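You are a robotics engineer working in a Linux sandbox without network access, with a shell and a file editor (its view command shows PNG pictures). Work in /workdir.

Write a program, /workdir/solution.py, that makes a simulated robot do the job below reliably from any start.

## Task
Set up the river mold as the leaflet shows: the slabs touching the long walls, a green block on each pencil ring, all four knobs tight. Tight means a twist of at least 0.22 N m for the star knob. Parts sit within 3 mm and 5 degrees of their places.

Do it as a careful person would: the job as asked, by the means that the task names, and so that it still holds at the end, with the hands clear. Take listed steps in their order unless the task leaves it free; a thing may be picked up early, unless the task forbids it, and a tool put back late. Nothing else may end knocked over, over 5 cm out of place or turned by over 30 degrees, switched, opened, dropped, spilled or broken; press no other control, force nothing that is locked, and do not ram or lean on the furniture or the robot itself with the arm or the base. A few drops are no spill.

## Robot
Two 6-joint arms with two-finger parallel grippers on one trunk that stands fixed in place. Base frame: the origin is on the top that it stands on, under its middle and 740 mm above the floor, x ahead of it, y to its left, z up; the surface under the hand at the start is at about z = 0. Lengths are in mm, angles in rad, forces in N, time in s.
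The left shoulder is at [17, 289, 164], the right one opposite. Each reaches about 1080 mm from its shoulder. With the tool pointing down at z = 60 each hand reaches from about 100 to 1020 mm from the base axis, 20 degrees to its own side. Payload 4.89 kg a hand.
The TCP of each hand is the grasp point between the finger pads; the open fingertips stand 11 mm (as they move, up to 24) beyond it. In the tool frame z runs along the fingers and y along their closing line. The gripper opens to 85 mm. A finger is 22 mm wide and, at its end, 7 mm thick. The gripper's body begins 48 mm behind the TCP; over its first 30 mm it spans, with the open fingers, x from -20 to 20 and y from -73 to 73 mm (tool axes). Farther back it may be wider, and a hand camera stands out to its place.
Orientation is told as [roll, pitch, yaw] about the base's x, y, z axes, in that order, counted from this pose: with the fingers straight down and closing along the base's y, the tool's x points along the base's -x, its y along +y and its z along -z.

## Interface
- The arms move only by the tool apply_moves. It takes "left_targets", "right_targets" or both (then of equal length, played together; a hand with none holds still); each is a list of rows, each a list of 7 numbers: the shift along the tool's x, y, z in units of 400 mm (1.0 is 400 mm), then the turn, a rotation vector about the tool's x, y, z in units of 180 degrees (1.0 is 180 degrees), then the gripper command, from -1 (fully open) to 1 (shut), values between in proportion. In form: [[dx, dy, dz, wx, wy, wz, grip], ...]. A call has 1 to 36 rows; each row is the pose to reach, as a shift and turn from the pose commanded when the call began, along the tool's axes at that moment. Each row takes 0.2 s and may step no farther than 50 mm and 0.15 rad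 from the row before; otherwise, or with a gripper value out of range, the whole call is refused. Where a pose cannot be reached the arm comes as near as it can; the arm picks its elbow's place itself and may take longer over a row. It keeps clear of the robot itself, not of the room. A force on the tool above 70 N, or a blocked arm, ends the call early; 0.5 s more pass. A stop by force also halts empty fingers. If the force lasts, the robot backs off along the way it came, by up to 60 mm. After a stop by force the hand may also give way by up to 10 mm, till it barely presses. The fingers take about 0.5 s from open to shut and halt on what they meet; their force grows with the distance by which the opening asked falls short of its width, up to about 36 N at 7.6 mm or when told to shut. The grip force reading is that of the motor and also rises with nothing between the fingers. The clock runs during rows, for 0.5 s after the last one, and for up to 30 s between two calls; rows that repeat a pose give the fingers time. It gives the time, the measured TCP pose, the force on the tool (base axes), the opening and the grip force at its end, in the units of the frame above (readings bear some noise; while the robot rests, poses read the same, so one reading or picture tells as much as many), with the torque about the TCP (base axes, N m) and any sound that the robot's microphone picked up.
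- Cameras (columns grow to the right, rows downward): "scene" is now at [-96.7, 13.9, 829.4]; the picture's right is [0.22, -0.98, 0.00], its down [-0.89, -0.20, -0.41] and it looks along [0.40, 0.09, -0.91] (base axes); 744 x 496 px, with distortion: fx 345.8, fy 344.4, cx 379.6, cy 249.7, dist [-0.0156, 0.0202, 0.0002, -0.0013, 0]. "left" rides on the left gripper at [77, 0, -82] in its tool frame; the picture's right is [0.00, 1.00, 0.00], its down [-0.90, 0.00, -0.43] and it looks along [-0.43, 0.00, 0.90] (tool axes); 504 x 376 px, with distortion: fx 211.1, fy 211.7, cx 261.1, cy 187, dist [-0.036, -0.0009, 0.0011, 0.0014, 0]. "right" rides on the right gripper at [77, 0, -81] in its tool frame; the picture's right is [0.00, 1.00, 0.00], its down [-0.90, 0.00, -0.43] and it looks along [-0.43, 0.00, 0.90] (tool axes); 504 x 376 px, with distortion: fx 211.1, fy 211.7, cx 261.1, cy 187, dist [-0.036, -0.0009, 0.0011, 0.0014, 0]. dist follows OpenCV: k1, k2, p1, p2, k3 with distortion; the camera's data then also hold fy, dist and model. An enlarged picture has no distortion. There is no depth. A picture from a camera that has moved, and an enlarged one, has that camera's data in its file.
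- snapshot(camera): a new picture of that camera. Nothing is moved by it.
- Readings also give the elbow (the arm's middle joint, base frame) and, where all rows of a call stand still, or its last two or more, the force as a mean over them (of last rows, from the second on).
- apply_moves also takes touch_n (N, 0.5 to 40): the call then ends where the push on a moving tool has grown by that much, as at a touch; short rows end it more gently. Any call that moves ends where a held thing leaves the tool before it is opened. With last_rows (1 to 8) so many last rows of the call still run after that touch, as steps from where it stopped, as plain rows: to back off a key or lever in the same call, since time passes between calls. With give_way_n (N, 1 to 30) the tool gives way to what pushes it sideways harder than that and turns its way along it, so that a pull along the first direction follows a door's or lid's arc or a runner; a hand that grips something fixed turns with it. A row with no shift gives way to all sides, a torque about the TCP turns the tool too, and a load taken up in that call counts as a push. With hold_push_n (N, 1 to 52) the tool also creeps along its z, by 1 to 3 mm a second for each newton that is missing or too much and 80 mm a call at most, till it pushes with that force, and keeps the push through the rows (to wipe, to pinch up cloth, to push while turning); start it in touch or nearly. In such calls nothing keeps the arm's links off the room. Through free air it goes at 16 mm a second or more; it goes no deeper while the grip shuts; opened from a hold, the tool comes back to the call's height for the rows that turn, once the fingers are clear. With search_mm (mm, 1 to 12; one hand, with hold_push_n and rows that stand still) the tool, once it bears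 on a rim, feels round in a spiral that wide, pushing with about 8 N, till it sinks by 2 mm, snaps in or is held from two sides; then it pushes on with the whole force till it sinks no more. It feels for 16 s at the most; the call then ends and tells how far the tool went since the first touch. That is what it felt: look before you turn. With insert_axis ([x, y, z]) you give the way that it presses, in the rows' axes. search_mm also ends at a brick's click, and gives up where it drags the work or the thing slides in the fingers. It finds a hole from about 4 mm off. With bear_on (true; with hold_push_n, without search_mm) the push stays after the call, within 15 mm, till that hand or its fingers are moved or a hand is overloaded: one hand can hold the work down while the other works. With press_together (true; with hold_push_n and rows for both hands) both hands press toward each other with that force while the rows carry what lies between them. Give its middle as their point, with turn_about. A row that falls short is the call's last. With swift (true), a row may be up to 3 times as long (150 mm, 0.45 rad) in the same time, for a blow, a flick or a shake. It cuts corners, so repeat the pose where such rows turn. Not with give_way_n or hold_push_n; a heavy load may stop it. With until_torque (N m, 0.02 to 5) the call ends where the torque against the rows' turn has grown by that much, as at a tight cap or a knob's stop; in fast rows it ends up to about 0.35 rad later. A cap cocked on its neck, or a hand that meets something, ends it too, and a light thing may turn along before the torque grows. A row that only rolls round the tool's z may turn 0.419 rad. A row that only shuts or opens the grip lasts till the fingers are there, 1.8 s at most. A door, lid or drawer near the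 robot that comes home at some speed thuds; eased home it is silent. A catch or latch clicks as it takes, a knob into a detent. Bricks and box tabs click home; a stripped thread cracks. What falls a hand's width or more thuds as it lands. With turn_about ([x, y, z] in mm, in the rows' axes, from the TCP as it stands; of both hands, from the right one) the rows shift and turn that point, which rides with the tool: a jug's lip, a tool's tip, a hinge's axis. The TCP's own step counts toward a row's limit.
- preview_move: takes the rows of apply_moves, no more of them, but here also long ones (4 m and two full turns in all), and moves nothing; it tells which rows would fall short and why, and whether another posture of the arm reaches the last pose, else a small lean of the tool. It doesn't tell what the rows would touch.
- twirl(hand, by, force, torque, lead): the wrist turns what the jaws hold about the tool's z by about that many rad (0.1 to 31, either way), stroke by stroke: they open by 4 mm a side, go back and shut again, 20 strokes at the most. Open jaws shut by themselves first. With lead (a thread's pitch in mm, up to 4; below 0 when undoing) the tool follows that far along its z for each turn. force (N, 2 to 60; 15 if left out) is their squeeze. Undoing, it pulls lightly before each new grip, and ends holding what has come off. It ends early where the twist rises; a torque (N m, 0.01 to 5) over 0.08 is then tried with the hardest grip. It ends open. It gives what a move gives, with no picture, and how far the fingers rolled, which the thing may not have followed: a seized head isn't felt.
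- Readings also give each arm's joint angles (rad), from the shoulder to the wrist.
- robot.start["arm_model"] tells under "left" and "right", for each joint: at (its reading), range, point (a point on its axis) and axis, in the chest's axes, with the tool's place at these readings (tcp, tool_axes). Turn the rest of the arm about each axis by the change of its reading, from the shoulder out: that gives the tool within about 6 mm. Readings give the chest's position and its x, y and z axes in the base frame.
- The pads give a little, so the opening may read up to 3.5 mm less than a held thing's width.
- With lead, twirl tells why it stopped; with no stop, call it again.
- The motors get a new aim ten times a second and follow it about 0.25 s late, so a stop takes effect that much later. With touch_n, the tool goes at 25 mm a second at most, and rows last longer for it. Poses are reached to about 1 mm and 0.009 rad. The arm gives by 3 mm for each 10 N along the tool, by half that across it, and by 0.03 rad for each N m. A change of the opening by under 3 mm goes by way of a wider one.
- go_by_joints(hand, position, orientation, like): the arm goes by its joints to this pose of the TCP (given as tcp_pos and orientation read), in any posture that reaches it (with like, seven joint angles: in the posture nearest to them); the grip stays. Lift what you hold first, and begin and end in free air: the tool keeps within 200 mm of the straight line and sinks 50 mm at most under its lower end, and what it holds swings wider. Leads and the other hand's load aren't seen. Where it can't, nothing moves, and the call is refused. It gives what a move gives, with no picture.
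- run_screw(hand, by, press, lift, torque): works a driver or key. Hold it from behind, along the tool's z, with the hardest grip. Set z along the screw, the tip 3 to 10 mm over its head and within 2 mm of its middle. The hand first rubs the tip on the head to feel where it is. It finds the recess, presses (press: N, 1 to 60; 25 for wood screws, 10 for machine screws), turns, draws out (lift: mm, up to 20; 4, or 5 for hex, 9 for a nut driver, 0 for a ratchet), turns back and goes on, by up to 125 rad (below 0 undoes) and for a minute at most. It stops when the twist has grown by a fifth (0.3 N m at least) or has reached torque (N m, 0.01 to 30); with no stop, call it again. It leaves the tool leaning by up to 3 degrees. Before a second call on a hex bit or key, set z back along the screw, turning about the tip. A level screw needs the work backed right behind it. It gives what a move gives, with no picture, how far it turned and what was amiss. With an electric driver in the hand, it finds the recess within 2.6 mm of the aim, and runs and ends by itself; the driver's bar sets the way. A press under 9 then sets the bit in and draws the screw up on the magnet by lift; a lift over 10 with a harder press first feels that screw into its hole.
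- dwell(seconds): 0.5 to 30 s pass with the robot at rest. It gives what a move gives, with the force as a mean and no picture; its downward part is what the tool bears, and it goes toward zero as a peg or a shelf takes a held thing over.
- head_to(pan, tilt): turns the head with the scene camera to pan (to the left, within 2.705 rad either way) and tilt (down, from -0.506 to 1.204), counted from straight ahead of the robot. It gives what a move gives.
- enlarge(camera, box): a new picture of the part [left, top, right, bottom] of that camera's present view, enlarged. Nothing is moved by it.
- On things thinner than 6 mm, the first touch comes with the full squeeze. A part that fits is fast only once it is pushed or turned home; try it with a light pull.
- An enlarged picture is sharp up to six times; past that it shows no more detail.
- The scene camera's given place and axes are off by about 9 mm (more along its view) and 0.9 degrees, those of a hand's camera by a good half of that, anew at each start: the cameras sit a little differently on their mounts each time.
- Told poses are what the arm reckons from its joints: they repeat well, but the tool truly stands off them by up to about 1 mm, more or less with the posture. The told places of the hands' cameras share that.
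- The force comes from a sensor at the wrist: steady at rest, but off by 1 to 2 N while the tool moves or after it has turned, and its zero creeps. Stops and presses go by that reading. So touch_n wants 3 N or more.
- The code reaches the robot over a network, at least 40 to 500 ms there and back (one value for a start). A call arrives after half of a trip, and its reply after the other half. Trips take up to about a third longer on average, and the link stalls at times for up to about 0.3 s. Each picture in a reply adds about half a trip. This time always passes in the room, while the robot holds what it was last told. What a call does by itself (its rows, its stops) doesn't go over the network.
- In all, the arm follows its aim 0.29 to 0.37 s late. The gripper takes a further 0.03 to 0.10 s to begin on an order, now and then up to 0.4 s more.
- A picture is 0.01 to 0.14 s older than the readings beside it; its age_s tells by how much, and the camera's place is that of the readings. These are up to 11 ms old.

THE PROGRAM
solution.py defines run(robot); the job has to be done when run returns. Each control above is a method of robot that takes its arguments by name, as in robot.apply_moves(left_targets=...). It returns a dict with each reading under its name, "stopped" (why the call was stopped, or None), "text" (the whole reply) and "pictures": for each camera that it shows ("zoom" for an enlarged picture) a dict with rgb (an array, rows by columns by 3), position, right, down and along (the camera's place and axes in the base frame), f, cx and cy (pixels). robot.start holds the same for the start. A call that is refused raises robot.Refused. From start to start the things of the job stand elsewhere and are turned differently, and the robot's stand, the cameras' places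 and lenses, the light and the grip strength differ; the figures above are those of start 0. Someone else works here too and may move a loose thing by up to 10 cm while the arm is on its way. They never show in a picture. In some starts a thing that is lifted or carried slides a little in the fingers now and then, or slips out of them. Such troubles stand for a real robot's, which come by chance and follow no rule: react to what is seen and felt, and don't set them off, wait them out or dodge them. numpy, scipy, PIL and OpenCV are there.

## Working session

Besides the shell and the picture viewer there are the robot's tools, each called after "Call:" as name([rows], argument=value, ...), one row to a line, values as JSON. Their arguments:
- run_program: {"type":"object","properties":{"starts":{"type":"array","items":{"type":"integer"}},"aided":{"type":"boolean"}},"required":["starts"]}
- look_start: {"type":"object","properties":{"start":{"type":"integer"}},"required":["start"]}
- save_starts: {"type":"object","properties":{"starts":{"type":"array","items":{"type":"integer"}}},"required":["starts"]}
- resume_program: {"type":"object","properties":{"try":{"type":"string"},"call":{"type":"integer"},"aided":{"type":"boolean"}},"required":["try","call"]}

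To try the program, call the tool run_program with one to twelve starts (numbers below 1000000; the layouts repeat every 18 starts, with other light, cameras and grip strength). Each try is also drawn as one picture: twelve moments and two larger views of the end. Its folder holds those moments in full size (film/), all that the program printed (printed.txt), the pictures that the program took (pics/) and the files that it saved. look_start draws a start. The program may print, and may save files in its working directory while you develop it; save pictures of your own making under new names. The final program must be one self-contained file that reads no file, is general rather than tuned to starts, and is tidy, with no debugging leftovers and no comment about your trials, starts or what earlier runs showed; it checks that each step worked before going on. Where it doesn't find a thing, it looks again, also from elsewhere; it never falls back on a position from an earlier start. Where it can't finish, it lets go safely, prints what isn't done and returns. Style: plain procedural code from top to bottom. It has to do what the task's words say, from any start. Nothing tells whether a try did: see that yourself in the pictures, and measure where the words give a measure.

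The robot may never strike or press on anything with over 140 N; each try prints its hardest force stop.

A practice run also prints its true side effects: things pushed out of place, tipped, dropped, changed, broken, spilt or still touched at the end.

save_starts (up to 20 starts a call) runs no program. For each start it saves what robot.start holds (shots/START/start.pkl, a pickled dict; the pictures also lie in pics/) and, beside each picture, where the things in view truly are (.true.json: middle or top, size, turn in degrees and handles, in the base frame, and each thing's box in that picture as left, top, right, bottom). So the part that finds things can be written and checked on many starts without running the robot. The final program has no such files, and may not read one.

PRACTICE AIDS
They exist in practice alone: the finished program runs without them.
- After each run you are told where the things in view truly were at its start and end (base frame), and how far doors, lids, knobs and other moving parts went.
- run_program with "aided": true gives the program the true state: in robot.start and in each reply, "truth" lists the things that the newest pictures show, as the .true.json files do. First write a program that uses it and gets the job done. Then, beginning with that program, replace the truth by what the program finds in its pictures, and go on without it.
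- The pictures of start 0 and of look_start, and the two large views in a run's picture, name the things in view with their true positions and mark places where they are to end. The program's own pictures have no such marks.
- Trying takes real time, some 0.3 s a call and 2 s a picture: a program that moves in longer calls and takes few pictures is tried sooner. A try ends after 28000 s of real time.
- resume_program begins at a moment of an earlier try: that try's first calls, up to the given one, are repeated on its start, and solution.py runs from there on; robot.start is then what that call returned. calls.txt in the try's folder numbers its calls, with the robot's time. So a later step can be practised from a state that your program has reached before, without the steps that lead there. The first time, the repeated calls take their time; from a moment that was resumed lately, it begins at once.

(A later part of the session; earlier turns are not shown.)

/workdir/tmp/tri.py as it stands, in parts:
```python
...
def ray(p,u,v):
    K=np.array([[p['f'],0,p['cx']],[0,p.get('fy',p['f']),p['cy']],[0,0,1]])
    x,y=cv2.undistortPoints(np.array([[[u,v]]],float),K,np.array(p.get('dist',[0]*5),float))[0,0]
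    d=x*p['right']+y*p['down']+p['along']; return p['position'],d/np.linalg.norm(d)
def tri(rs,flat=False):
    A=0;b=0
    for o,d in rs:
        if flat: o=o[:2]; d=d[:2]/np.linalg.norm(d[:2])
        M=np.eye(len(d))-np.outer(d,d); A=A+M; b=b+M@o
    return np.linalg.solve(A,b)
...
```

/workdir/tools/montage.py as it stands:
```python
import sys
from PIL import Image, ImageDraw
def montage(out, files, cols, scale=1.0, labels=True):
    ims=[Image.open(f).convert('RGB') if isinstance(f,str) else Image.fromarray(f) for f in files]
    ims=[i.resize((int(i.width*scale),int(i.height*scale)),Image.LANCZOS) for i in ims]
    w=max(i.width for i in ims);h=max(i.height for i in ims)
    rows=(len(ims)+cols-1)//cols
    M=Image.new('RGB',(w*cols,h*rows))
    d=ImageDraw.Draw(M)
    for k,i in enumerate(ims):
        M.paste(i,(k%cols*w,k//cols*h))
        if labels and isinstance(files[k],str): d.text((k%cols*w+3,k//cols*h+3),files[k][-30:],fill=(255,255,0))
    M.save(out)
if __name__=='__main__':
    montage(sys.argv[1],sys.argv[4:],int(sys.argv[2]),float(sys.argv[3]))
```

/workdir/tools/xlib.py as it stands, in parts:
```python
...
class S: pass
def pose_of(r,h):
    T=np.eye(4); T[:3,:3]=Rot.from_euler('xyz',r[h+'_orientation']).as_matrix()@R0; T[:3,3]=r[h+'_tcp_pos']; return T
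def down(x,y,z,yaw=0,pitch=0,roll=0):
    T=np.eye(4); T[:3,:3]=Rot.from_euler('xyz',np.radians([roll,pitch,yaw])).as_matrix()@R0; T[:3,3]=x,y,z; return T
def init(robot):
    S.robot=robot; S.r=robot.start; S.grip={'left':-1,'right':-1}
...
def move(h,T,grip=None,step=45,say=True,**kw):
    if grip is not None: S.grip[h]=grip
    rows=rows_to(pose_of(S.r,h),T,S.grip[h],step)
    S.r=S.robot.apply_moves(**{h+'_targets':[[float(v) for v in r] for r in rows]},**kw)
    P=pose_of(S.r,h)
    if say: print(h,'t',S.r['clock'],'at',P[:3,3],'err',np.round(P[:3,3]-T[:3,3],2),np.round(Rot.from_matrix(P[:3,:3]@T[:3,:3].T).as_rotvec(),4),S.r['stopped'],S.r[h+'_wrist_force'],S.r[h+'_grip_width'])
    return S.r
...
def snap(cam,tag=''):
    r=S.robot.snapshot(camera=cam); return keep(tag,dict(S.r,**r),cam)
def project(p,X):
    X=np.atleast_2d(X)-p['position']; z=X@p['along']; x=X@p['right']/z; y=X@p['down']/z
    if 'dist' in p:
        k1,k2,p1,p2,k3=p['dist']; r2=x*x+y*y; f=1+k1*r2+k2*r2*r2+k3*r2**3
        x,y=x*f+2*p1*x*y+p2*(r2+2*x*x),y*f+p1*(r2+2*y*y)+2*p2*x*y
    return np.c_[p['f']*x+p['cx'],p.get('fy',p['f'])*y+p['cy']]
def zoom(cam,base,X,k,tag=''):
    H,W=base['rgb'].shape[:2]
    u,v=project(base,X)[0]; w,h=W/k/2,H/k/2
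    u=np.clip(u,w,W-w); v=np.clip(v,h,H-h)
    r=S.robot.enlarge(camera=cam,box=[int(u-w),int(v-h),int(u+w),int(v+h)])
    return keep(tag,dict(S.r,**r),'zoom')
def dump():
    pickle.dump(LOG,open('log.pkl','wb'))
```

View /workdir/tmp/m1.png

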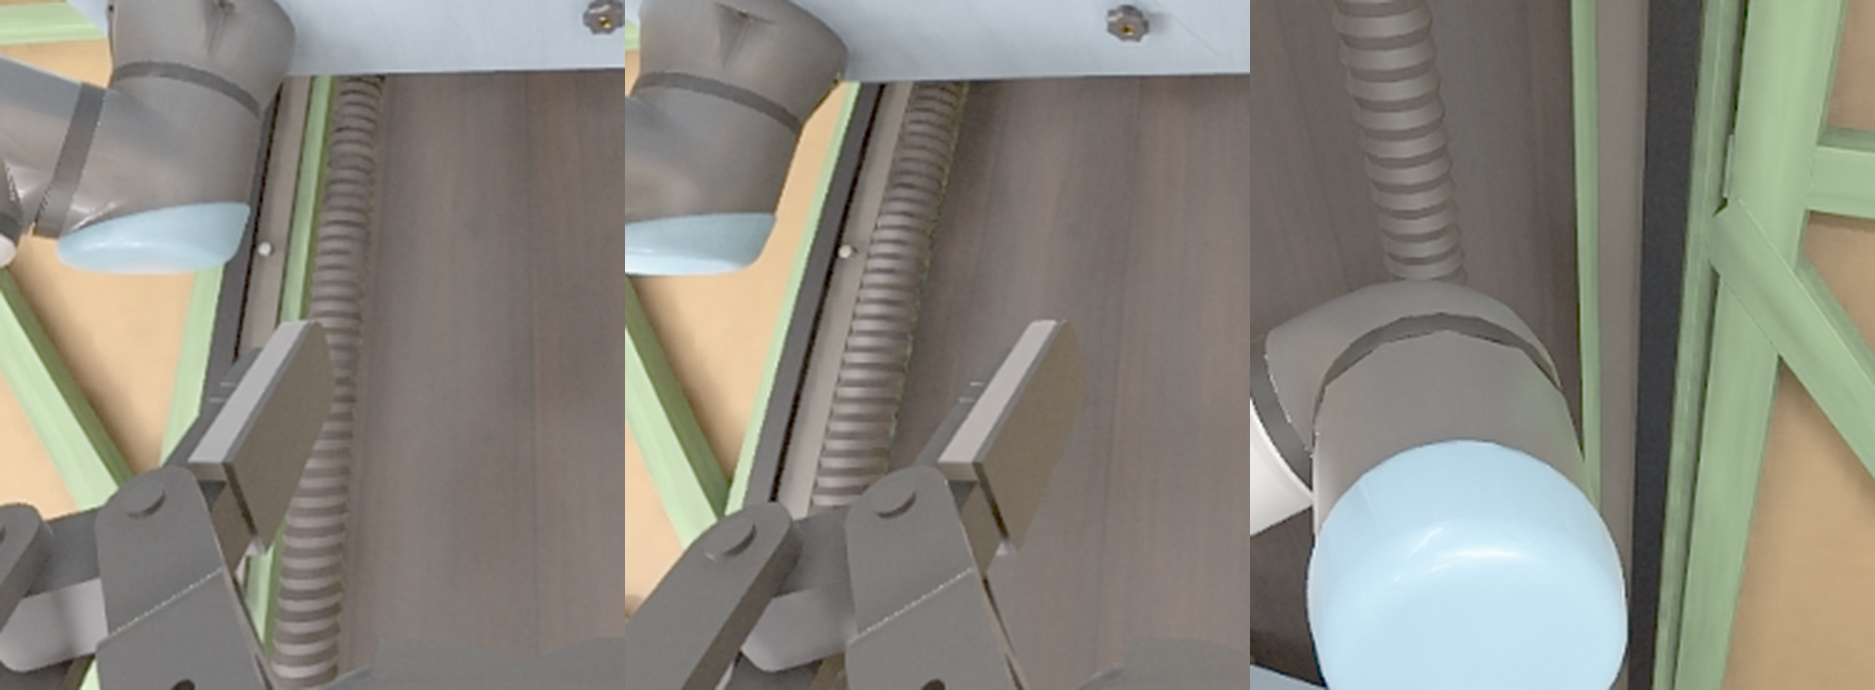

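```bash
cd /workdir; cat > tmp/a1.py <<'E'
import sys; sys.path.insert(0,'tmp')
from tri import *
np.set_printoptions(suppress=True,precision=2,linewidth=150)
L=pickle.load(open('runs/003_start0/log.pkl','rb'))
for i in [0,1,2,3,7,8,9,10,11,12,13,15,17,18]:
    p=L[i]['pic'];d=L[i]['r']
    C=np.eye(4); C[:3,:3]=np.c_[p['right'],p['down'],p['along']]; C[:3,3]=p['position']
    M=np.linalg.inv(pose_of(d,'left'))@C
    print(i,M[:3,3],1000*Rot.from_matrix(M[:3,:3]).as_rotvec(),d['left_orientation'],p['position'])
E
python3 tmp/a1.py
cat tools/xlib.py - > solution.py <<'E'
def run(robot):
    init(robot)
    try:
        move('left',down(450,100,330),say=False)
        for T in [down(370,75,230,0),down(370,75,230,80),down(370,75,230,160),down(370,75,230,40,20),down(370,75,150,0),down(370,75,230,-90),down(350,75,260,-90,20,20)]:
            move('left',T,say=False); S.r=robot.dwell(seconds=0.5)
            b=snap('left','plate')
        for T in [down(285,5,130,0),down(285,5,130,90),down(455,145,130,0),down(455,145,130,-90),down(240,145,130,0),down(455,-40,130,90)]:
            move('left',T,say=False); S.r=robot.dwell(seconds=0.5)
            b=snap('left','plate')
            X=[285 if T[0,3]<370 else 455, 5 if T[1,3]<75 else 145,70]
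            zoom('left',b,X,4,'stud')
        for t in robot.start['truth']:
            x,y,z=t['centre']; a=t['yaw']
            if t['name']=='walnut slab':
                a=(a+90)%180-90
                move('left',down(x,y+77,90,90+a),say=False);S.r=robot.dwell(seconds=0.5); b=snap('left','slab')
                for s in (-90,0,90): zoom('left',b,[x+s*np.cos(np.radians(a)),y+s*np.sin(np.radians(a)),20],2.8,'slab')
                move('left',down(x-50,y,90,a),say=False);S.r=robot.dwell(seconds=0.5); b=snap('left','slab')
                zoom('left',b,[x-129*np.cos(np.radians(a)),y-129*np.sin(np.radians(a)),10],4,'slabend')
        move('left',down(350,150,200,0),say=False)
        move('right',down(350,-150,200,90),say=False)
        move('right',down(350,-100,200,90,-64),say=False); b=snap('right','hand')
        zoom('right',b,[350,150,260],2.2,'hand')
        for g in (-1,-0.1,0.3,1):
            move('left',down(350,150,200,-90),grip=g);S.r=robot.dwell(seconds=0.5)
            zoom('right',b,[350,150,245],3.2,'hand')
        move('left',down(350,350,200,0),say=False)
        for T in (down(100,-200,150,120,-50),down(250,-50,150,160,-50)):
            move('right',T); b=snap('right','mast'); zoom('right',b,[0,0,100],2,'mast')
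    finally:
        dump()
E
```

```text
0 [ 77.2   0.3 -82.6] [-348.85 -349.19 1542.69] [0.0, 0.0, 0.0] [293.1  75.3 283.1]
1 [ 76.3    0.43 -82.8 ] [-348.29 -349.31 1543.81] [0.002, 0.0, 1.573] [370.1  -1.8 282.8]
2 [ 77.44  -0.3  -82.76] [-348.68 -348.   1542.93] [0.002, -0.002, -1.569] [370.  152.7 282.7]
3 [ 77.03  -0.36 -82.7 ] [-348.77 -350.13 1543.54] [0.0, 0.0, -2.45] [409.2 125.1 313.3]
7 [ 77.    0.7 -82.8] [-348.29 -349.99 1544.33] [0.003, 0.0, 0.002] [292.9  75.4 212.7]
8 [ 77.    0.8 -82.9] [-348.14 -349.99 1544.96] [0.003, 0.0, 0.002] [292.9  75.5 212.8]
9 [ 77.    0.8 -82.9] [-348.03 -350.13 1545.21] [0.003, 0.0, 0.002] [292.9  75.5 212.8]
10 [ 76.34  -0.06 -82.55] [-348.28 -347.99 1544.55] [-0.002, -0.002, 1.567] [390.1 225.4 212.5]
11 [ 76.76   0.1  -82.55] [-350.35 -350.79 1543.59] [-0.002, 0.002, 1.573] [402.9 341.1 213. ]
12 [ 76.48  -0.09 -82.62] [-351.35 -349.15 1543.57] [-0.002, 0.005, 1.656] [333.9 483.2 211.9]
13 [ 76.49  -0.19 -82.62] [-352.67 -349.72 1543.45] [-0.002, 0.005, 1.656] [334.  483.2 211.9]
15 [ 76.52   0.27 -82.54] [-347.5  -350.48 1542.08] [0.005, -0.007, 1.656] [468.7 510.4 172. ]
17 [ 76.87   0.71 -82.99] [-348.28 -347.77 1543.95] [0.0, -0.005, 0.096] [250.7 506.8 172.3]
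18 [ 76.88   0.61 -83.09] [-348.06 -347.36 1543.48] [0.0, -0.005, 0.096] [250.7 506.7 172.4]
```

Call:
run_program(starts=[0], aided=true)

```text
start 0: the program ran to its end; ended at 113 s after 90 calls; force stops 0; side effects: none; picture: runs/005_start0/film.png
truly, at the start (base frame, mm): walnut slab middle [390.0, 302.0, 10.0], turned 173.0 degrees; long wall middle [327.0, 514.0, 22.0], turned 5.0 degrees; short wall middle [519.0, -74.0, 22.0], turned -5.0 degrees; clamp bar middle [428.0, -290.0, 7.0], turned -87.0 degrees; walnut slab middle [404.0, 417.0, 10.0], turned -5.0 degrees; long wall middle [365.0, 621.0, 22.0], turned -160.0 degrees; short wall middle [225.0, -88.0, 22.0], turned 178.0 degrees; clamp bar middle [461.0, -228.0, 7.0], turned 94.0 degrees; hold-down block middle [196.0, 98.0, 12.0], turned 43.0 degrees; hold-down block middle [61.0, -174.0, 12.0], turned -98.0 degrees; hold-down block middle [147.0, -72.0, 12.0], turned 17.0 degrees; hold-down block middle [422.0, -126.0, 12.0], turned -45.0 degrees; star knob middle [419.0, -416.0, 10.0], turned -16.0 degrees; star knob middle [254.0, -344.0, 10.0], turned 71.0 degrees; star knob middle [609.0, -326.0, 10.0], turned 14.0 degrees; star knob middle [285.0, -165.0, 10.0], turned 122.0 degrees
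truly, at the end (base frame, mm): walnut slab middle [390.0, 302.0, 10.0], turned 173.0 degrees; long wall middle [327.0, 514.0, 22.0], turned 5.0 degrees; short wall middle [519.0, -74.0, 22.0], turned -5.0 degrees; clamp bar middle [428.0, -290.0, 7.0], turned -87.0 degrees; walnut slab middle [404.0, 417.0, 10.0], turned -5.0 degrees; long wall middle [365.0, 621.0, 22.0], turned -160.0 degrees; short wall middle [225.0, -88.0, 22.0], turned 178.0 degrees; clamp bar middle [461.0, -228.0, 7.0], turned 94.0 degrees; hold-down block middle [196.0, 98.0, 12.0], turned 43.0 degrees; hold-down block middle [61.0, -174.0, 12.0], turned -98.0 degrees; hold-down block middle [147.0, -72.0, 12.0], turned 17.0 degrees; star knob middle [419.0, -416.0, 10.0], turned -16.0 degrees; star knob middle [254.0, -344.0, 10.0], turned 71.0 degrees; star knob middle [609.0, -326.0, 10.0], turned 14.0 degrees; star knob middle [285.0, -165.0, 10.0], turned 122.0 degrees; leaflet middle [650.0, 78.0, 133.0], turned -90.0 degrees
left t 94.1 at [350.5 150.  200. ] err [0.5 0.  0. ] [-0.     -0.002  -0.0022] None [1.2, 2.1, 0.6] 85.2
left t 97.4 at [350.3 149.9 200.2] err [ 0.3 -0.1  0.2] [-0.     -0.002  -0.0002] None [0.2, 1.3, 1.0] 47.2
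left t 100.0 at [348.8 150.9 200.3] err [-1.2  0.9  0.3] [-0.     -0.002  -0.0002] None [0.9, 1.7, 1.2] 30.5
left t 102.5 at [350.4 149.8 199.1] err [ 0.4 -0.2 -0.9] [-0.002   0.007  -0.0002] None [1.0, 1.7, 0.3] 0.0
right t 109.2 at [ 209.3 -156.7  172.1] err [109.3  43.3  22.1] [ 0.1073  0.0261 -0.2346] None [0.4, -1.0, 5.7] 85.2
right t 112.0 at [249.1 -49.3 150. ] err [-0.9  0.7  0. ] [-0.0048 -0.      0.0068] None [1.1, -1.0, 5.3] 85.2
```

```bash
cd /workdir; python3 - <<'E'
import pickle,sys
sys.path.insert(0,'tools')
from montage import montage
L=pickle.load(open('runs/005_start0/log.pkl','rb'))
print([(i,l['tag'],l['pic']['f']) for i,l in enumerate(L)])
g=lambda a:(255*(a/255.)**0.55).astype('u1')
montage('tmp/m1.png',[l['pic']['rgb'] for l in L if l['tag'] in('stud','slabend')]+[g(l['pic']['rgb']) for l in L if l['tag'] in('hand','mast')][1:9],4,0.98)
E
```

```text
[(0, 'plate', 211.1), (1, 'plate', 211.1), (2, 'plate', 211.1), (3, 'plate', 211.1), (4, 'plate', 211.1), (5, 'plate', 211.1), (6, 'plate', 211.1), (7, 'plate', 211.1), (8, 'stud', 839.9), (9, 'plate', 211.1), (10, 'stud', 839.9), (11, 'plate', 211.1), (12, 'stud', 839.9), (13, 'plate', 211.1), (14, 'stud', 839.9), (15, 'plate', 211.1), (16, 'stud', 834.9), (17, 'plate', 211.1), (18, 'stud', 835.5), (19, 'slab', 211.1), (20, 'slab', 538.7), (21, 'slab', 561.7), (22, 'slab', 519.2), (23, 'slab', 211.1), (24, 'slabend', 814.7), (25, 'slab', 211.1), (26, 'slab', 535.9), (27, 'slab', 561.3), (28, 'slab', 521.4), (29, 'slab', 211.1), (30, 'slabend', 814.7), (31, 'hand', 211.1), (32, 'hand', 451.8), (33, 'hand', 664.1), (34, 'hand', 664.1), (35, 'hand', 664.1), (36, 'hand', 664.1), (37, 'mast', 211.1), (38, 'mast', 401.0), (39, 'mast', 211.1), (40, 'mast', 411.4)]
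```

View /workdir/tmp/m1.png

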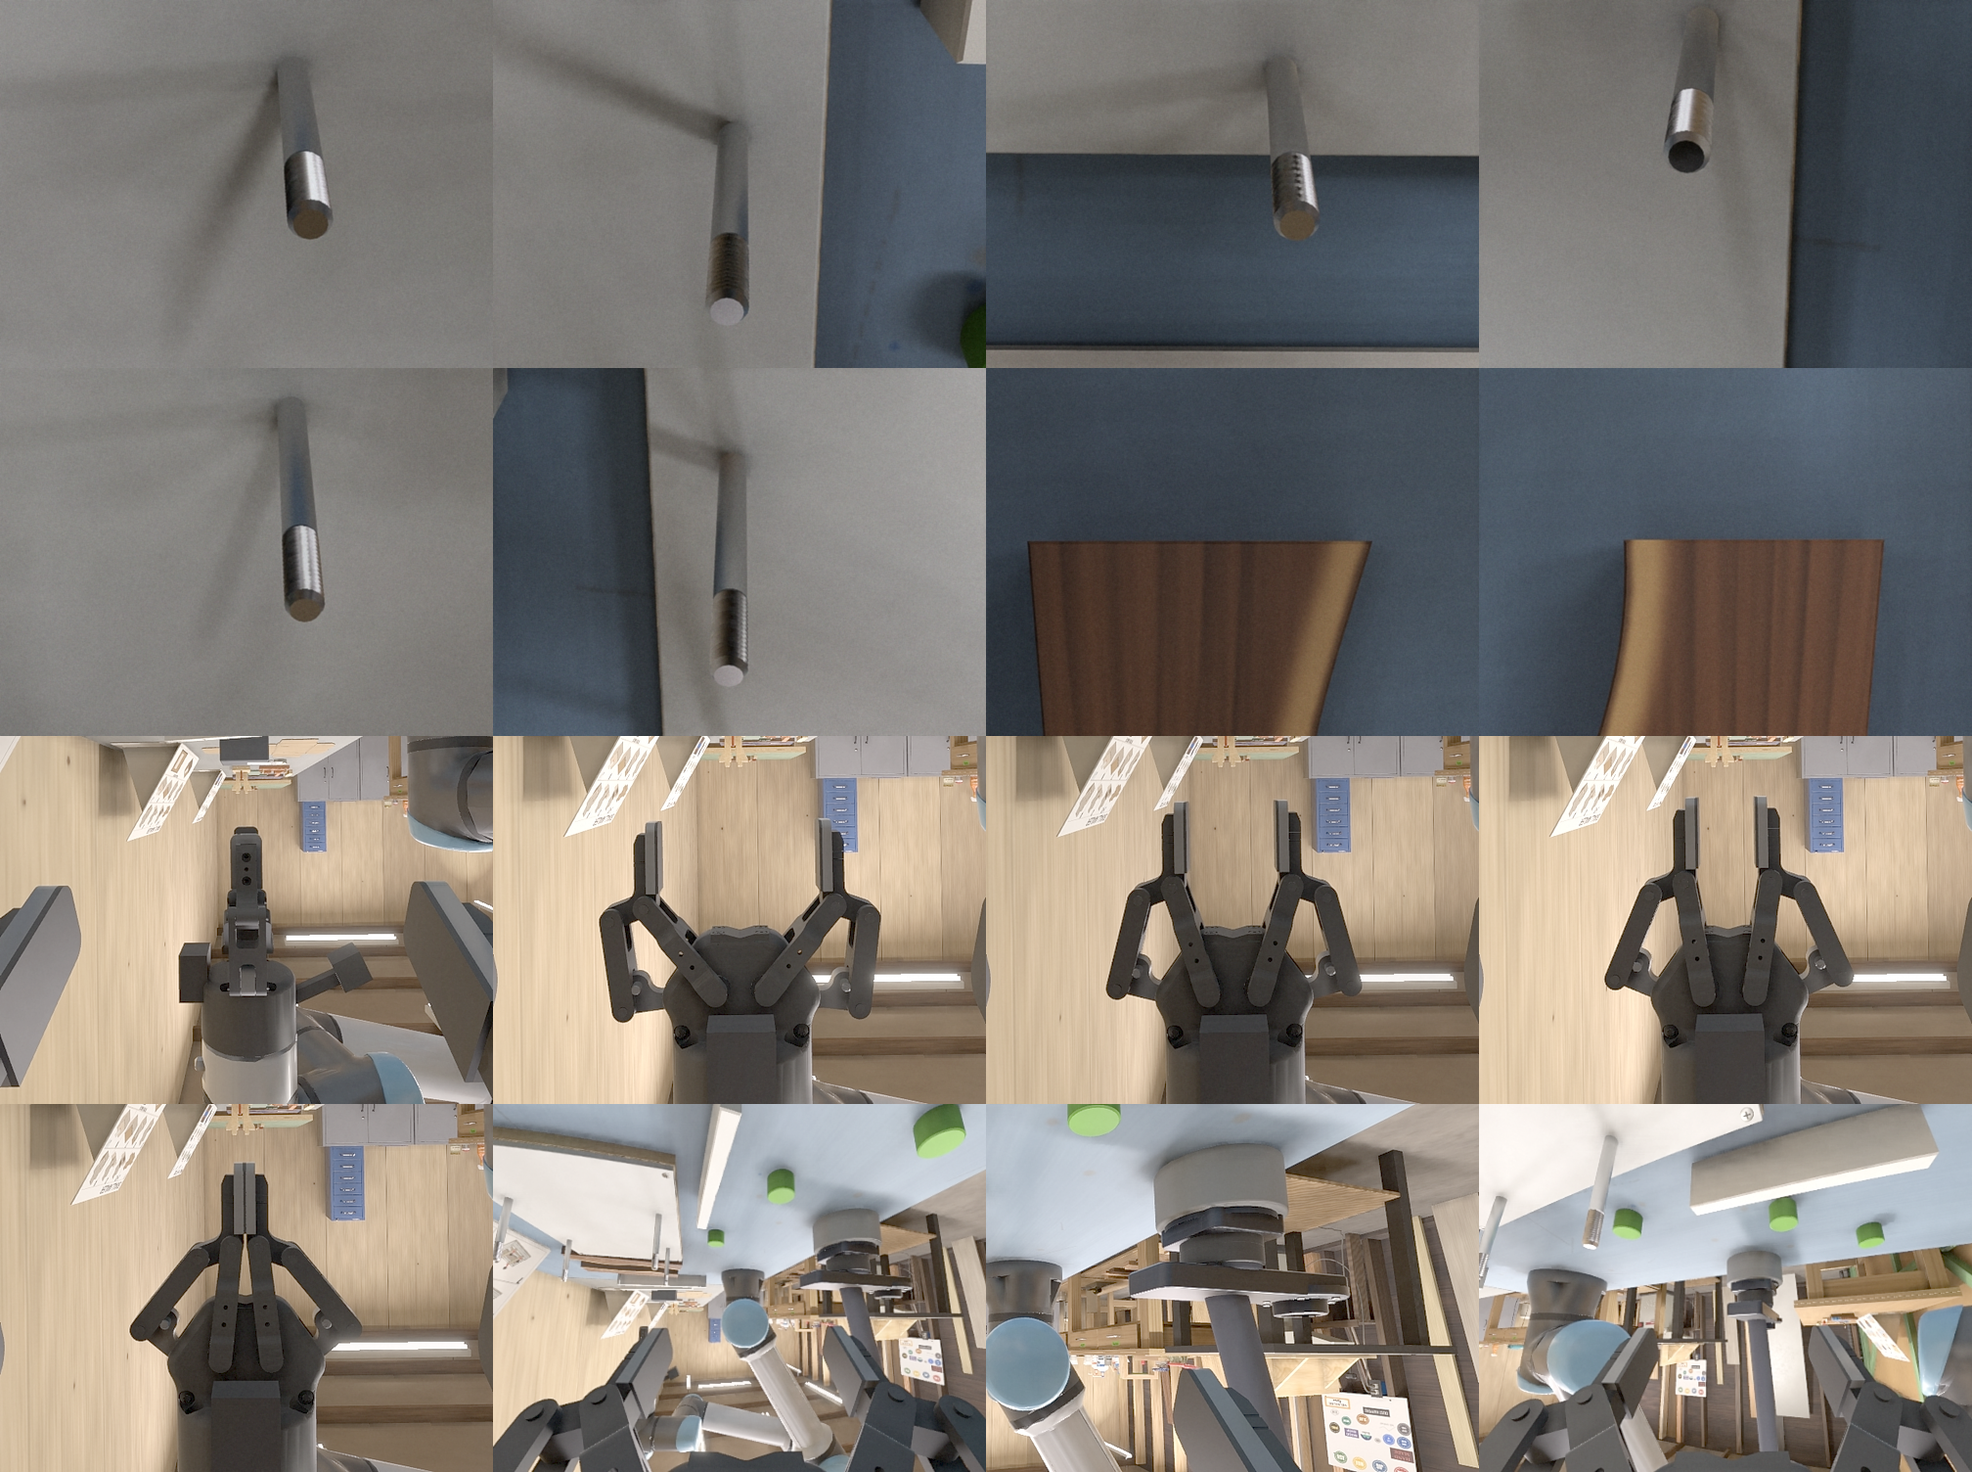

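```bash
cd /workdir; cat > tmp/cal.py <<'E'
import sys; sys.path.insert(0,'tmp')
from tri import *
from scipy.optimize import least_squares
from scipy import ndimage as ndi
from montage import montage
np.set_printoptions(suppress=True,precision=2,linewidth=150)
def T6(v):
    T=np.eye(4);T[:3,:3]=Rot.from_rotvec(v[3:6]).as_matrix();T[:3,3]=v[:3];return T
def camT(p):
    C=np.eye(4); C[:3,:3]=Rot.from_matrix(np.c_[p['right'],p['down'],p['along']]).as_matrix(); C[:3,3]=p['position'];return C
def fixed(p,F):
    C=camT(p)@F; return dict(p,right=C[:3,0],down=C[:3,1],along=C[:3,2],position=C[:3,3])
def ap(T,X): return X@T[:3,:3].T+T[:3,3]
def rect(a,b,z):
    s=np.linspace(-.95,.95,50);o=np.ones(50)
    P=np.r_[np.c_[s*a,o*b],np.c_[s*a,-o*b],np.c_[o*a,s*b],np.c_[-o*a,s*b]]
    N=np.r_[np.c_[0*o,o],np.c_[0*o,-o],np.c_[o,0*o],np.c_[-o,0*o]]
    return np.c_[P,z+0*P[:,0]],np.c_[N,0*N[:,0]]
def search(p,X,N,R):
    uv=project(p,X); t=project(p,X+np.cross([0,0,1],N))-uv; t/=np.linalg.norm(t,axis=1)[:,None]
    n=np.c_[t[:,1],-t[:,0]]; n*=np.sign(((project(p,X+N)-uv)*n).sum(1))[:,None]
    s=np.arange(-R-2,R+2.01,.25)
    Q=uv[:,None]+s[None,:,None]*n[:,None]
    I=ndi.map_coordinates(p['rgb'][...,0].astype(float),[Q[...,1],Q[...,0]],order=1,cval=np.nan)
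    g=-ndi.gaussian_filter1d(I,3,axis=1,order=1)*4
    ok=np.isfinite(g).all(1); g=np.nan_to_num(g)
    k=g[:,8:-8].argmax(1)+8; i=np.arange(len(k)); a,b,c=g[i,k-1],g[i,k],g[i,k+1]
    d=s[k]+.25*np.clip((a-c)/(2*(a-2*b+c)-1e-9),-1,1)
    ok&=b>8
    if 'dist' in p: ok&=~((uv[:,1]>215)&(abs(uv[:,0]-255)>65))&(uv[:,1]<325)
    return uv+d[:,None]*n,n,ok
def calib(P,x,free,z=None):
    for R in (15,6,3,2):
        def model(x):
            X,N=rect(x[12],x[13],0); T=T6(x[6:12]); return ap(T,X),N@T[:3,:3].T
        X,N=model(x); obs=[search(fixed(p,T6(x)),X,N,R*(1 if 'dist' in p else 3)) for p in P]
        def res(y,split=False):
            z=x.copy(); z[free]=y; X,N=model(z)
            r=[(((project(fixed(p,T6(z)),X)-q)*n).sum(1)[ok]+z[14])*(1 if 'dist' in p else .3) for p,(q,n,ok) in zip(P,obs)]
            return r if split else np.concatenate(r)
        s=least_squares(res,x[free],loss='cauchy',f_scale=R/8,x_scale='jac'); x[free]=s.x
    print('fix',x[:3],np.degrees(x[3:6]),'plate',x[6:9],np.degrees(x[9:12]),'size',2*x[12:14],'bias',x[14])
    print([ (len(r),round(float(np.median(abs(r))),2)) for r in res(s.x,True) if len(r)])
    return x
L=pickle.load(open('runs/005_start0/log.pkl','rb'))
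P=[l['pic'] for l in L if l['tag']=='plate']
x=np.array([0,0,0,0,0,0,370,75,18,0,0,0,115,165,0.])
x=calib(P,x,list(range(15)))
if __name__=='__main__':
    calib(P[:7],x.copy(),list(range(15)))
    calib(P,x.copy(),list(range(14)))
    F=T6(x);Ti=np.linalg.inv(T6(x[6:12]))
    s=1/0.98
    tops={8:(310,220),10:(727-493,311),12:(1298-986,223),14:(1686-1479,156),16:(305,608-368),18:(728-493,675-368)}
    rs={k:ray(fixed(L[k]['pic'],F),u*s,v*s) for k,(u,v) in tops.items()}
    a=tri([rs[8],rs[10]]);b=tri([rs[12],rs[14]]);print(ap(Ti,a),ap(Ti,b))
    for k,(o,d) in rs.items(): print(k,ap(Ti,o+d*((a[2]+b[2])/2-o[2])/d[2]))
E
python3 tmp/cal.py
```

```text
fix [ 5.89  3.29 -2.05] [-0.04 -0.26 -0.17] plate [367.62  90.61  19.49] [ 0.07 -0.05  0.  ] size [217.32 327.17] bias 0.20256396267458518
[(198, 0.1), (179, 0.11), (189, 0.07), (155, 0.06), (157, 0.11), (142, 0.17), (172, 0.09), (130, 0.07), (146, 0.13), (114, 0.07), (150, 0.21), (95, 0.15), (108, 0.18)]
fix [ 6.04  3.22 -0.99] [-0.07 -0.3  -0.06] plate [367.61  90.69  19.36] [ 0.07 -0.1  -0.11] size [215.44 325.2 ] bias 0.5769848600045475
[(198, 0.08), (179, 0.1), (189, 0.08), (155, 0.06), (157, 0.08), (143, 0.08), (172, 0.07)]
fix [ 5.89  3.29 -2.05] [-0.04 -0.26 -0.17] plate [367.62  90.61  19.49] [ 0.07 -0.05  0.  ] size [217.32 327.17] bias 0.20256396267458518
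[(198, 0.1), (179, 0.11), (189, 0.07), (155, 0.06), (157, 0.11), (142, 0.17), (172, 0.09), (130, 0.08), (146, 0.13), (114, 0.07), (150, 0.21), (95, 0.15), (108, 0.18)]
[-85.02 -69.67  75.2 ] [85.17 70.24 75.57]
8 [-85.28 -69.73  75.56]
10 [-84.99 -69.88  75.56]
12 [85.07 70.53 75.22]
14 [85.38 69.72 75.22]
16 [-84.81  70.52  75.37]
18 [ 84.9  -69.51  75.4 ]
```

```bash
cd /workdir; cat > tmp/meas.py <<'E'
import sys; sys.path.insert(0,'tmp')
from cal import *
import matplotlib; matplotlib.use('Agg'); import matplotlib.pyplot as plt
E
python3 -c "import matplotlib" ; pip list 2>/dev/null | head -30
cat > tmp/meas.py <<'E'
import sys; sys.path.insert(0,'tmp')
from cal import *
F=T6(x)
def ortho(p,T,ax,ay,res,grid=10,gam=1):
    xs=np.arange(ax[0],ax[1],res);ys=np.arange(ay[1],ay[0],-res);X,Y=np.meshgrid(xs,ys)
    uv=project(p,ap(T,np.c_[X.ravel(),Y.ravel(),0*X.ravel()])).reshape(*X.shape,2).astype('f4')
    im=cv2.remap(p['rgb'],uv[...,0],uv[...,1],cv2.INTER_CUBIC); im=(255*(im/255.)**gam).astype('u1')
    if grid:
        for g in range(int(np.ceil(ax[0]/grid))*grid,int(ax[1]),grid):
            c=int(round((g-ax[0])/res)); im[::4,min(c,im.shape[1]-1)]=255,0,0; cv2.putText(im,str(g),(c,12),0,.35,(255,255,0))
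        for g in range(int(np.ceil(ay[0]/grid))*grid+grid,int(ay[1]),grid):
            c=int(round((ay[1]-g)/res)); im[c,::4]=255,0,0; cv2.putText(im,str(g),(0,c),0,.35,(255,255,0))
    return im
def fr(x,y,z,a): return T6([x,y,z,0,0,np.radians(a)])
if __name__=='__main__':
    M=[l['pic'] for l in pickle.load(open('runs/003_start0/log.pkl','rb'))]
    ims=[ortho(fixed(M[16],F),fr(327,514,44,5),(120,160),(-16,14),.07,5),
     ortho(fixed(M[13],F),fr(327,514,44,5),(-160,-120),(-16,14),.07,5),
     ortho(fixed(M[18],F),fr(327,514,44,5),(-90,-50),(-16,14),.07,5),
     ortho(M[20],fr(428,-290,14,3),(-105,-65),(-18,16),.07,5),
     ortho(M[22],fr(419,-416,19,0),(-25,25),(-25,25),.1,5),
     ortho(M[27],fr(422,-126,24,0),(-25,25),(-25,25),.1,5)]
    def side(l):
        T=pose_of(l['r'],'left'); S=np.eye(4); S[:3,:3]=np.c_[[0,1,0],[0,0,-1],[1,0,0]]; return T@S
    for i in (33,34,36): ims.append(ortho(L[i]['pic'],side(L[i]),(-85,85),(-35,125),.3,10,.5))
    T=pose_of(L[32]['r'],'left'); S=np.eye(4); S[:3,:3]=np.c_[[1,0,0],[0,0,-1],[0,1,0]]
    ims.append(ortho(L[32]['pic'],T@S,(-80,130),(-35,165),.4,20,.5))
    S=np.eye(4); S[:3,:3]=np.c_[[1,0,0],[0,0,1],[0,1,0]]
    ims.append(ortho(L[38]['pic'],S,(-120,120),(-20,220),.5,20,.5))
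    S=np.eye(4); S[:3,:3]=np.c_[[0,1,0],[0,0,1],[1,0,0]]
    ims.append(ortho(L[40]['pic'],S,(-120,120),(-20,220),.5,20,.5))
    montage('tmp/m1.png',ims,3,0.95)
E
python3 tmp/meas.py
```

```text
fix [ 5.89  3.29 -2.05] [-0.04 -0.26 -0.17] plate [367.62  90.61  19.49] [ 0.07 -0.05  0.  ] size [217.32 327.17] bias 0.20256396267458518
[(198, 0.1), (179, 0.11), (189, 0.07), (155, 0.06), (157, 0.11), (142, 0.17), (172, 0.09), (130, 0.07), (146, 0.13), (114, 0.07), (150, 0.21), (95, 0.15), (108, 0.18)]Traceback (most recent call last):
  File "<string>", line 1, in <module>
    import matplotlib
ModuleNotFoundError: No module named 'matplotlib'
```

View /workdir/tmp/m1.png

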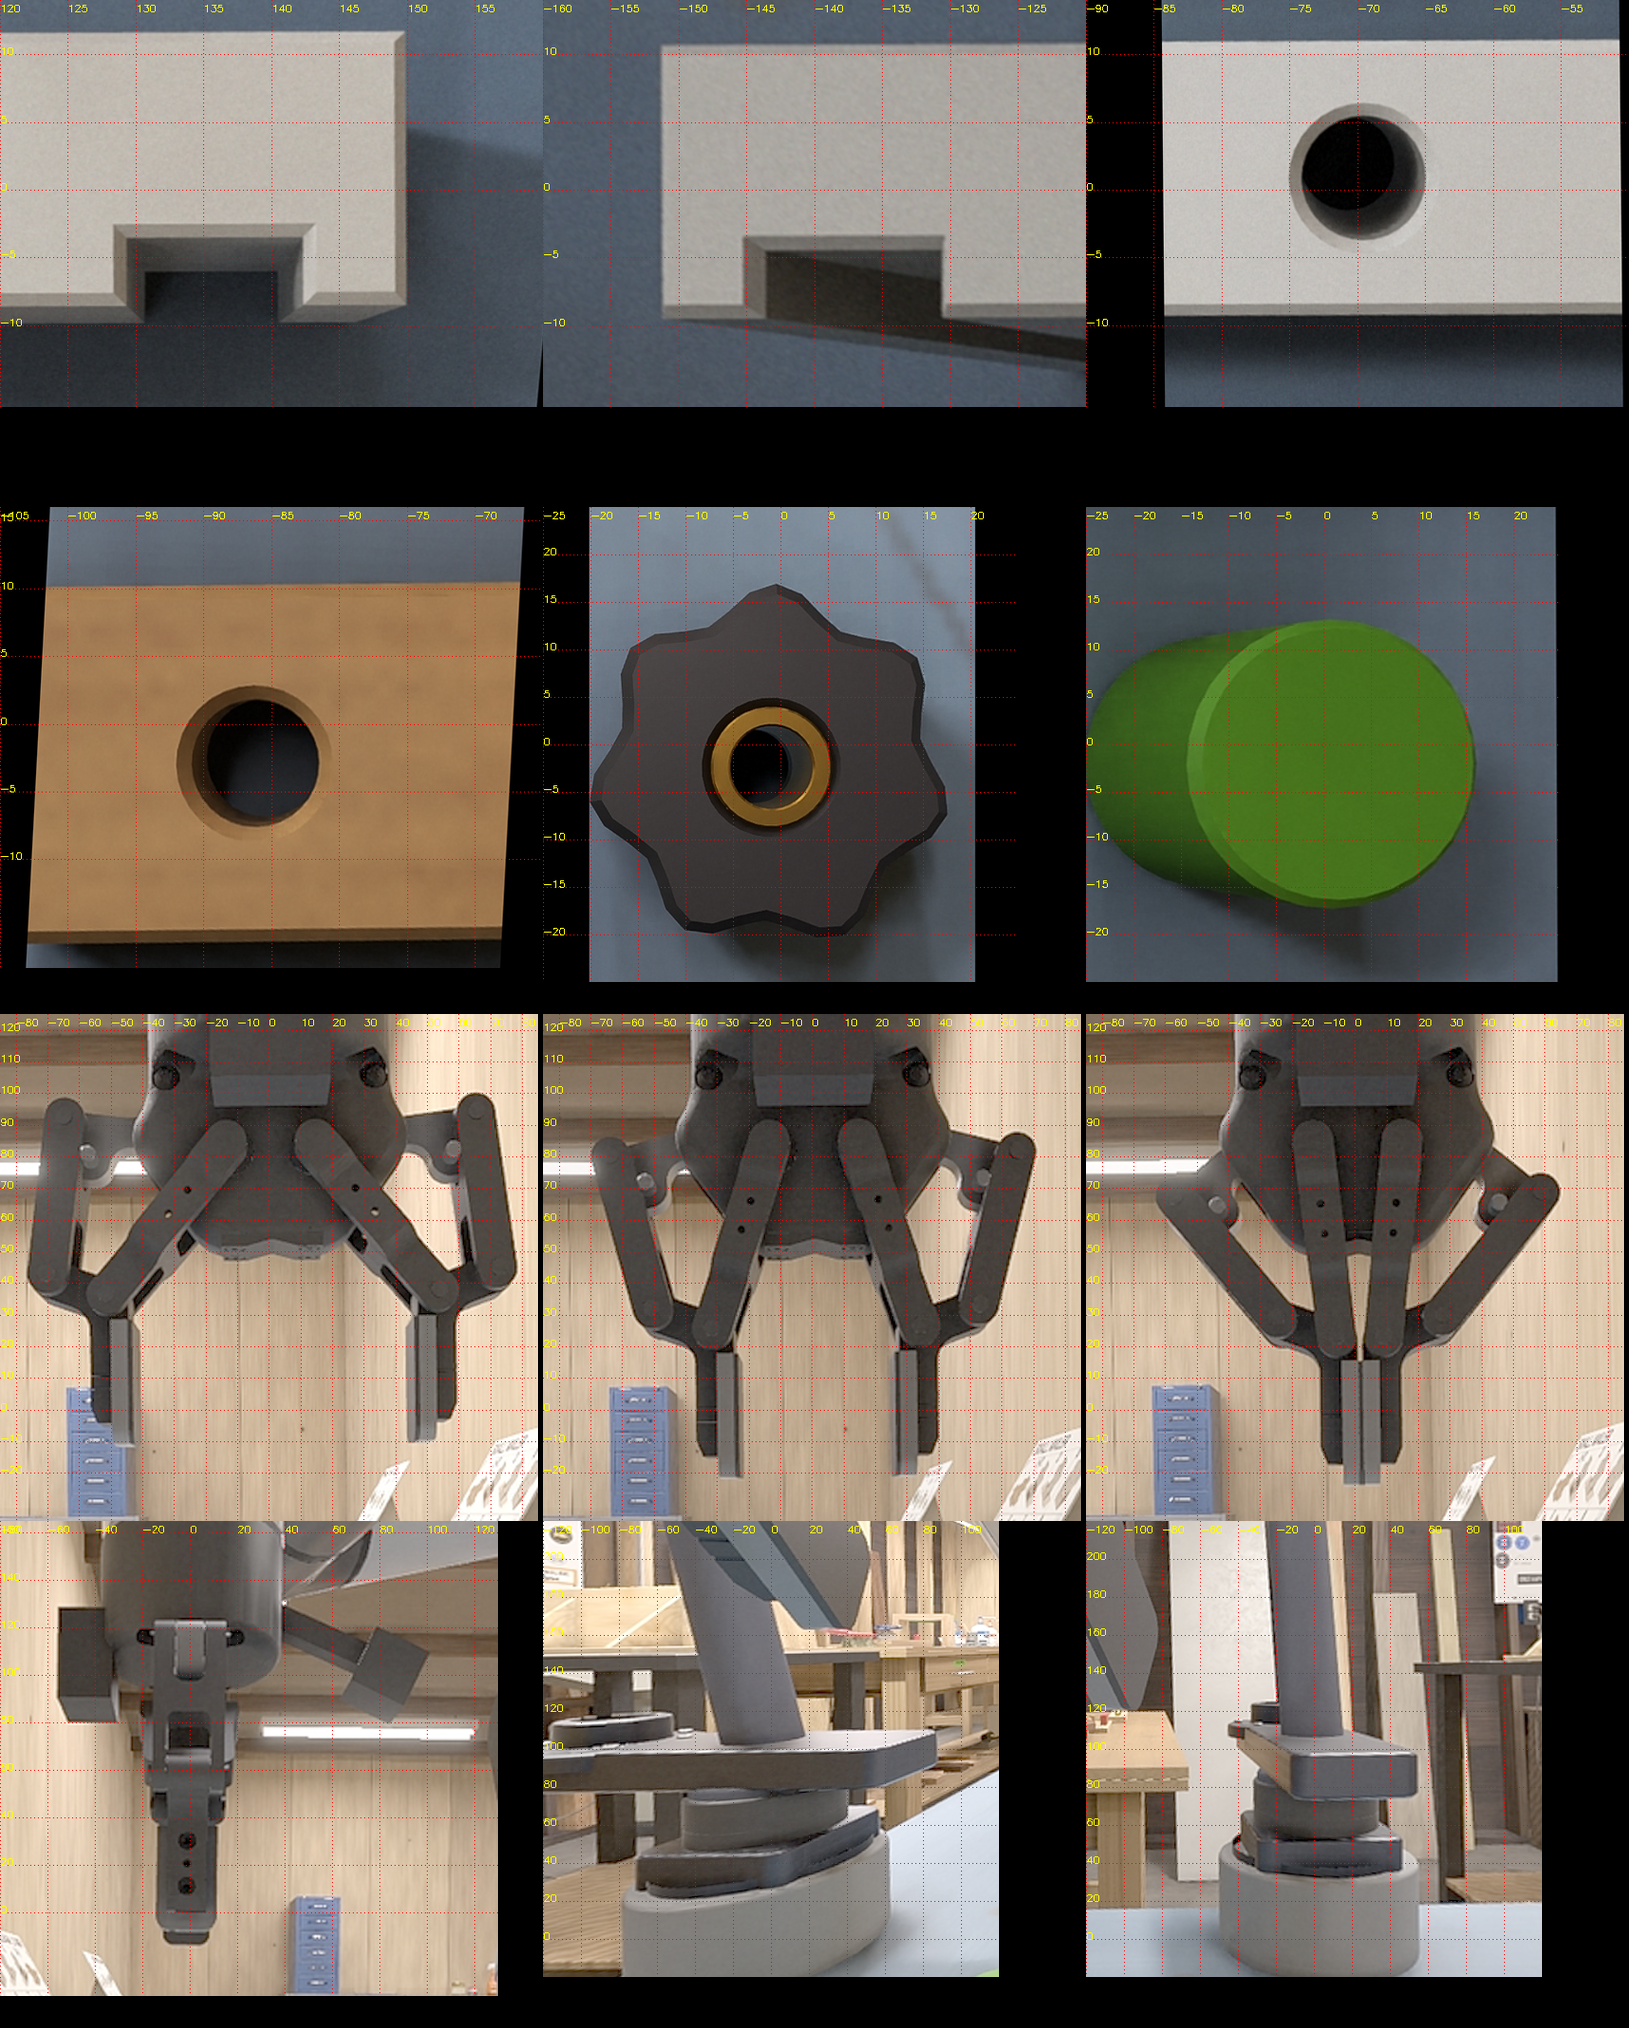

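```bash
cd /workdir; cat > tmp/meas2.py <<'E'
import sys; sys.path.insert(0,'tmp')
from meas import *
ims=[]
for idx,T in (((19,20,21,22),fr(390,302,20,173)),((25,26,27,28),fr(404,417,20,-5))):
    def comp(T,g):
        im=ortho(fixed(L[idx[0]]['pic'],F),T,(-140,140),(-45,45),.2,g)
        for i in (idx[1],idx[3],idx[2]):
            o=ortho(fixed(L[i]['pic'],F),T,(-140,140),(-45,45),.2,0); m=cv2.erode((o.sum(2)>0).astype('u1'),np.ones((9,9)))>0
            im[m]=ortho(fixed(L[i]['pic'],F),T,(-140,140),(-45,45),.2,g)[m]
        return im
    ims.append(comp(T,10))
for i,T in ((23,fr(390,302,20,173)),(29,fr(404,417,20,-5))): ims.append(ortho(fixed(L[i]['pic'],F),T,(-140,140),(-45,45),.2,10))
montage('tmp/m1.png',ims,1,1)
E
python3 tmp/meas2.py
```

```text
fix [ 5.89  3.29 -2.05] [-0.04 -0.26 -0.17] plate [367.62  90.61  19.49] [ 0.07 -0.05  0.  ] size [217.32 327.17] bias 0.20256396267458518
[(198, 0.1), (179, 0.11), (189, 0.07), (155, 0.06), (157, 0.11), (142, 0.17), (172, 0.09), (130, 0.07), (146, 0.13), (114, 0.07), (150, 0.21), (95, 0.15), (108, 0.18)]
```

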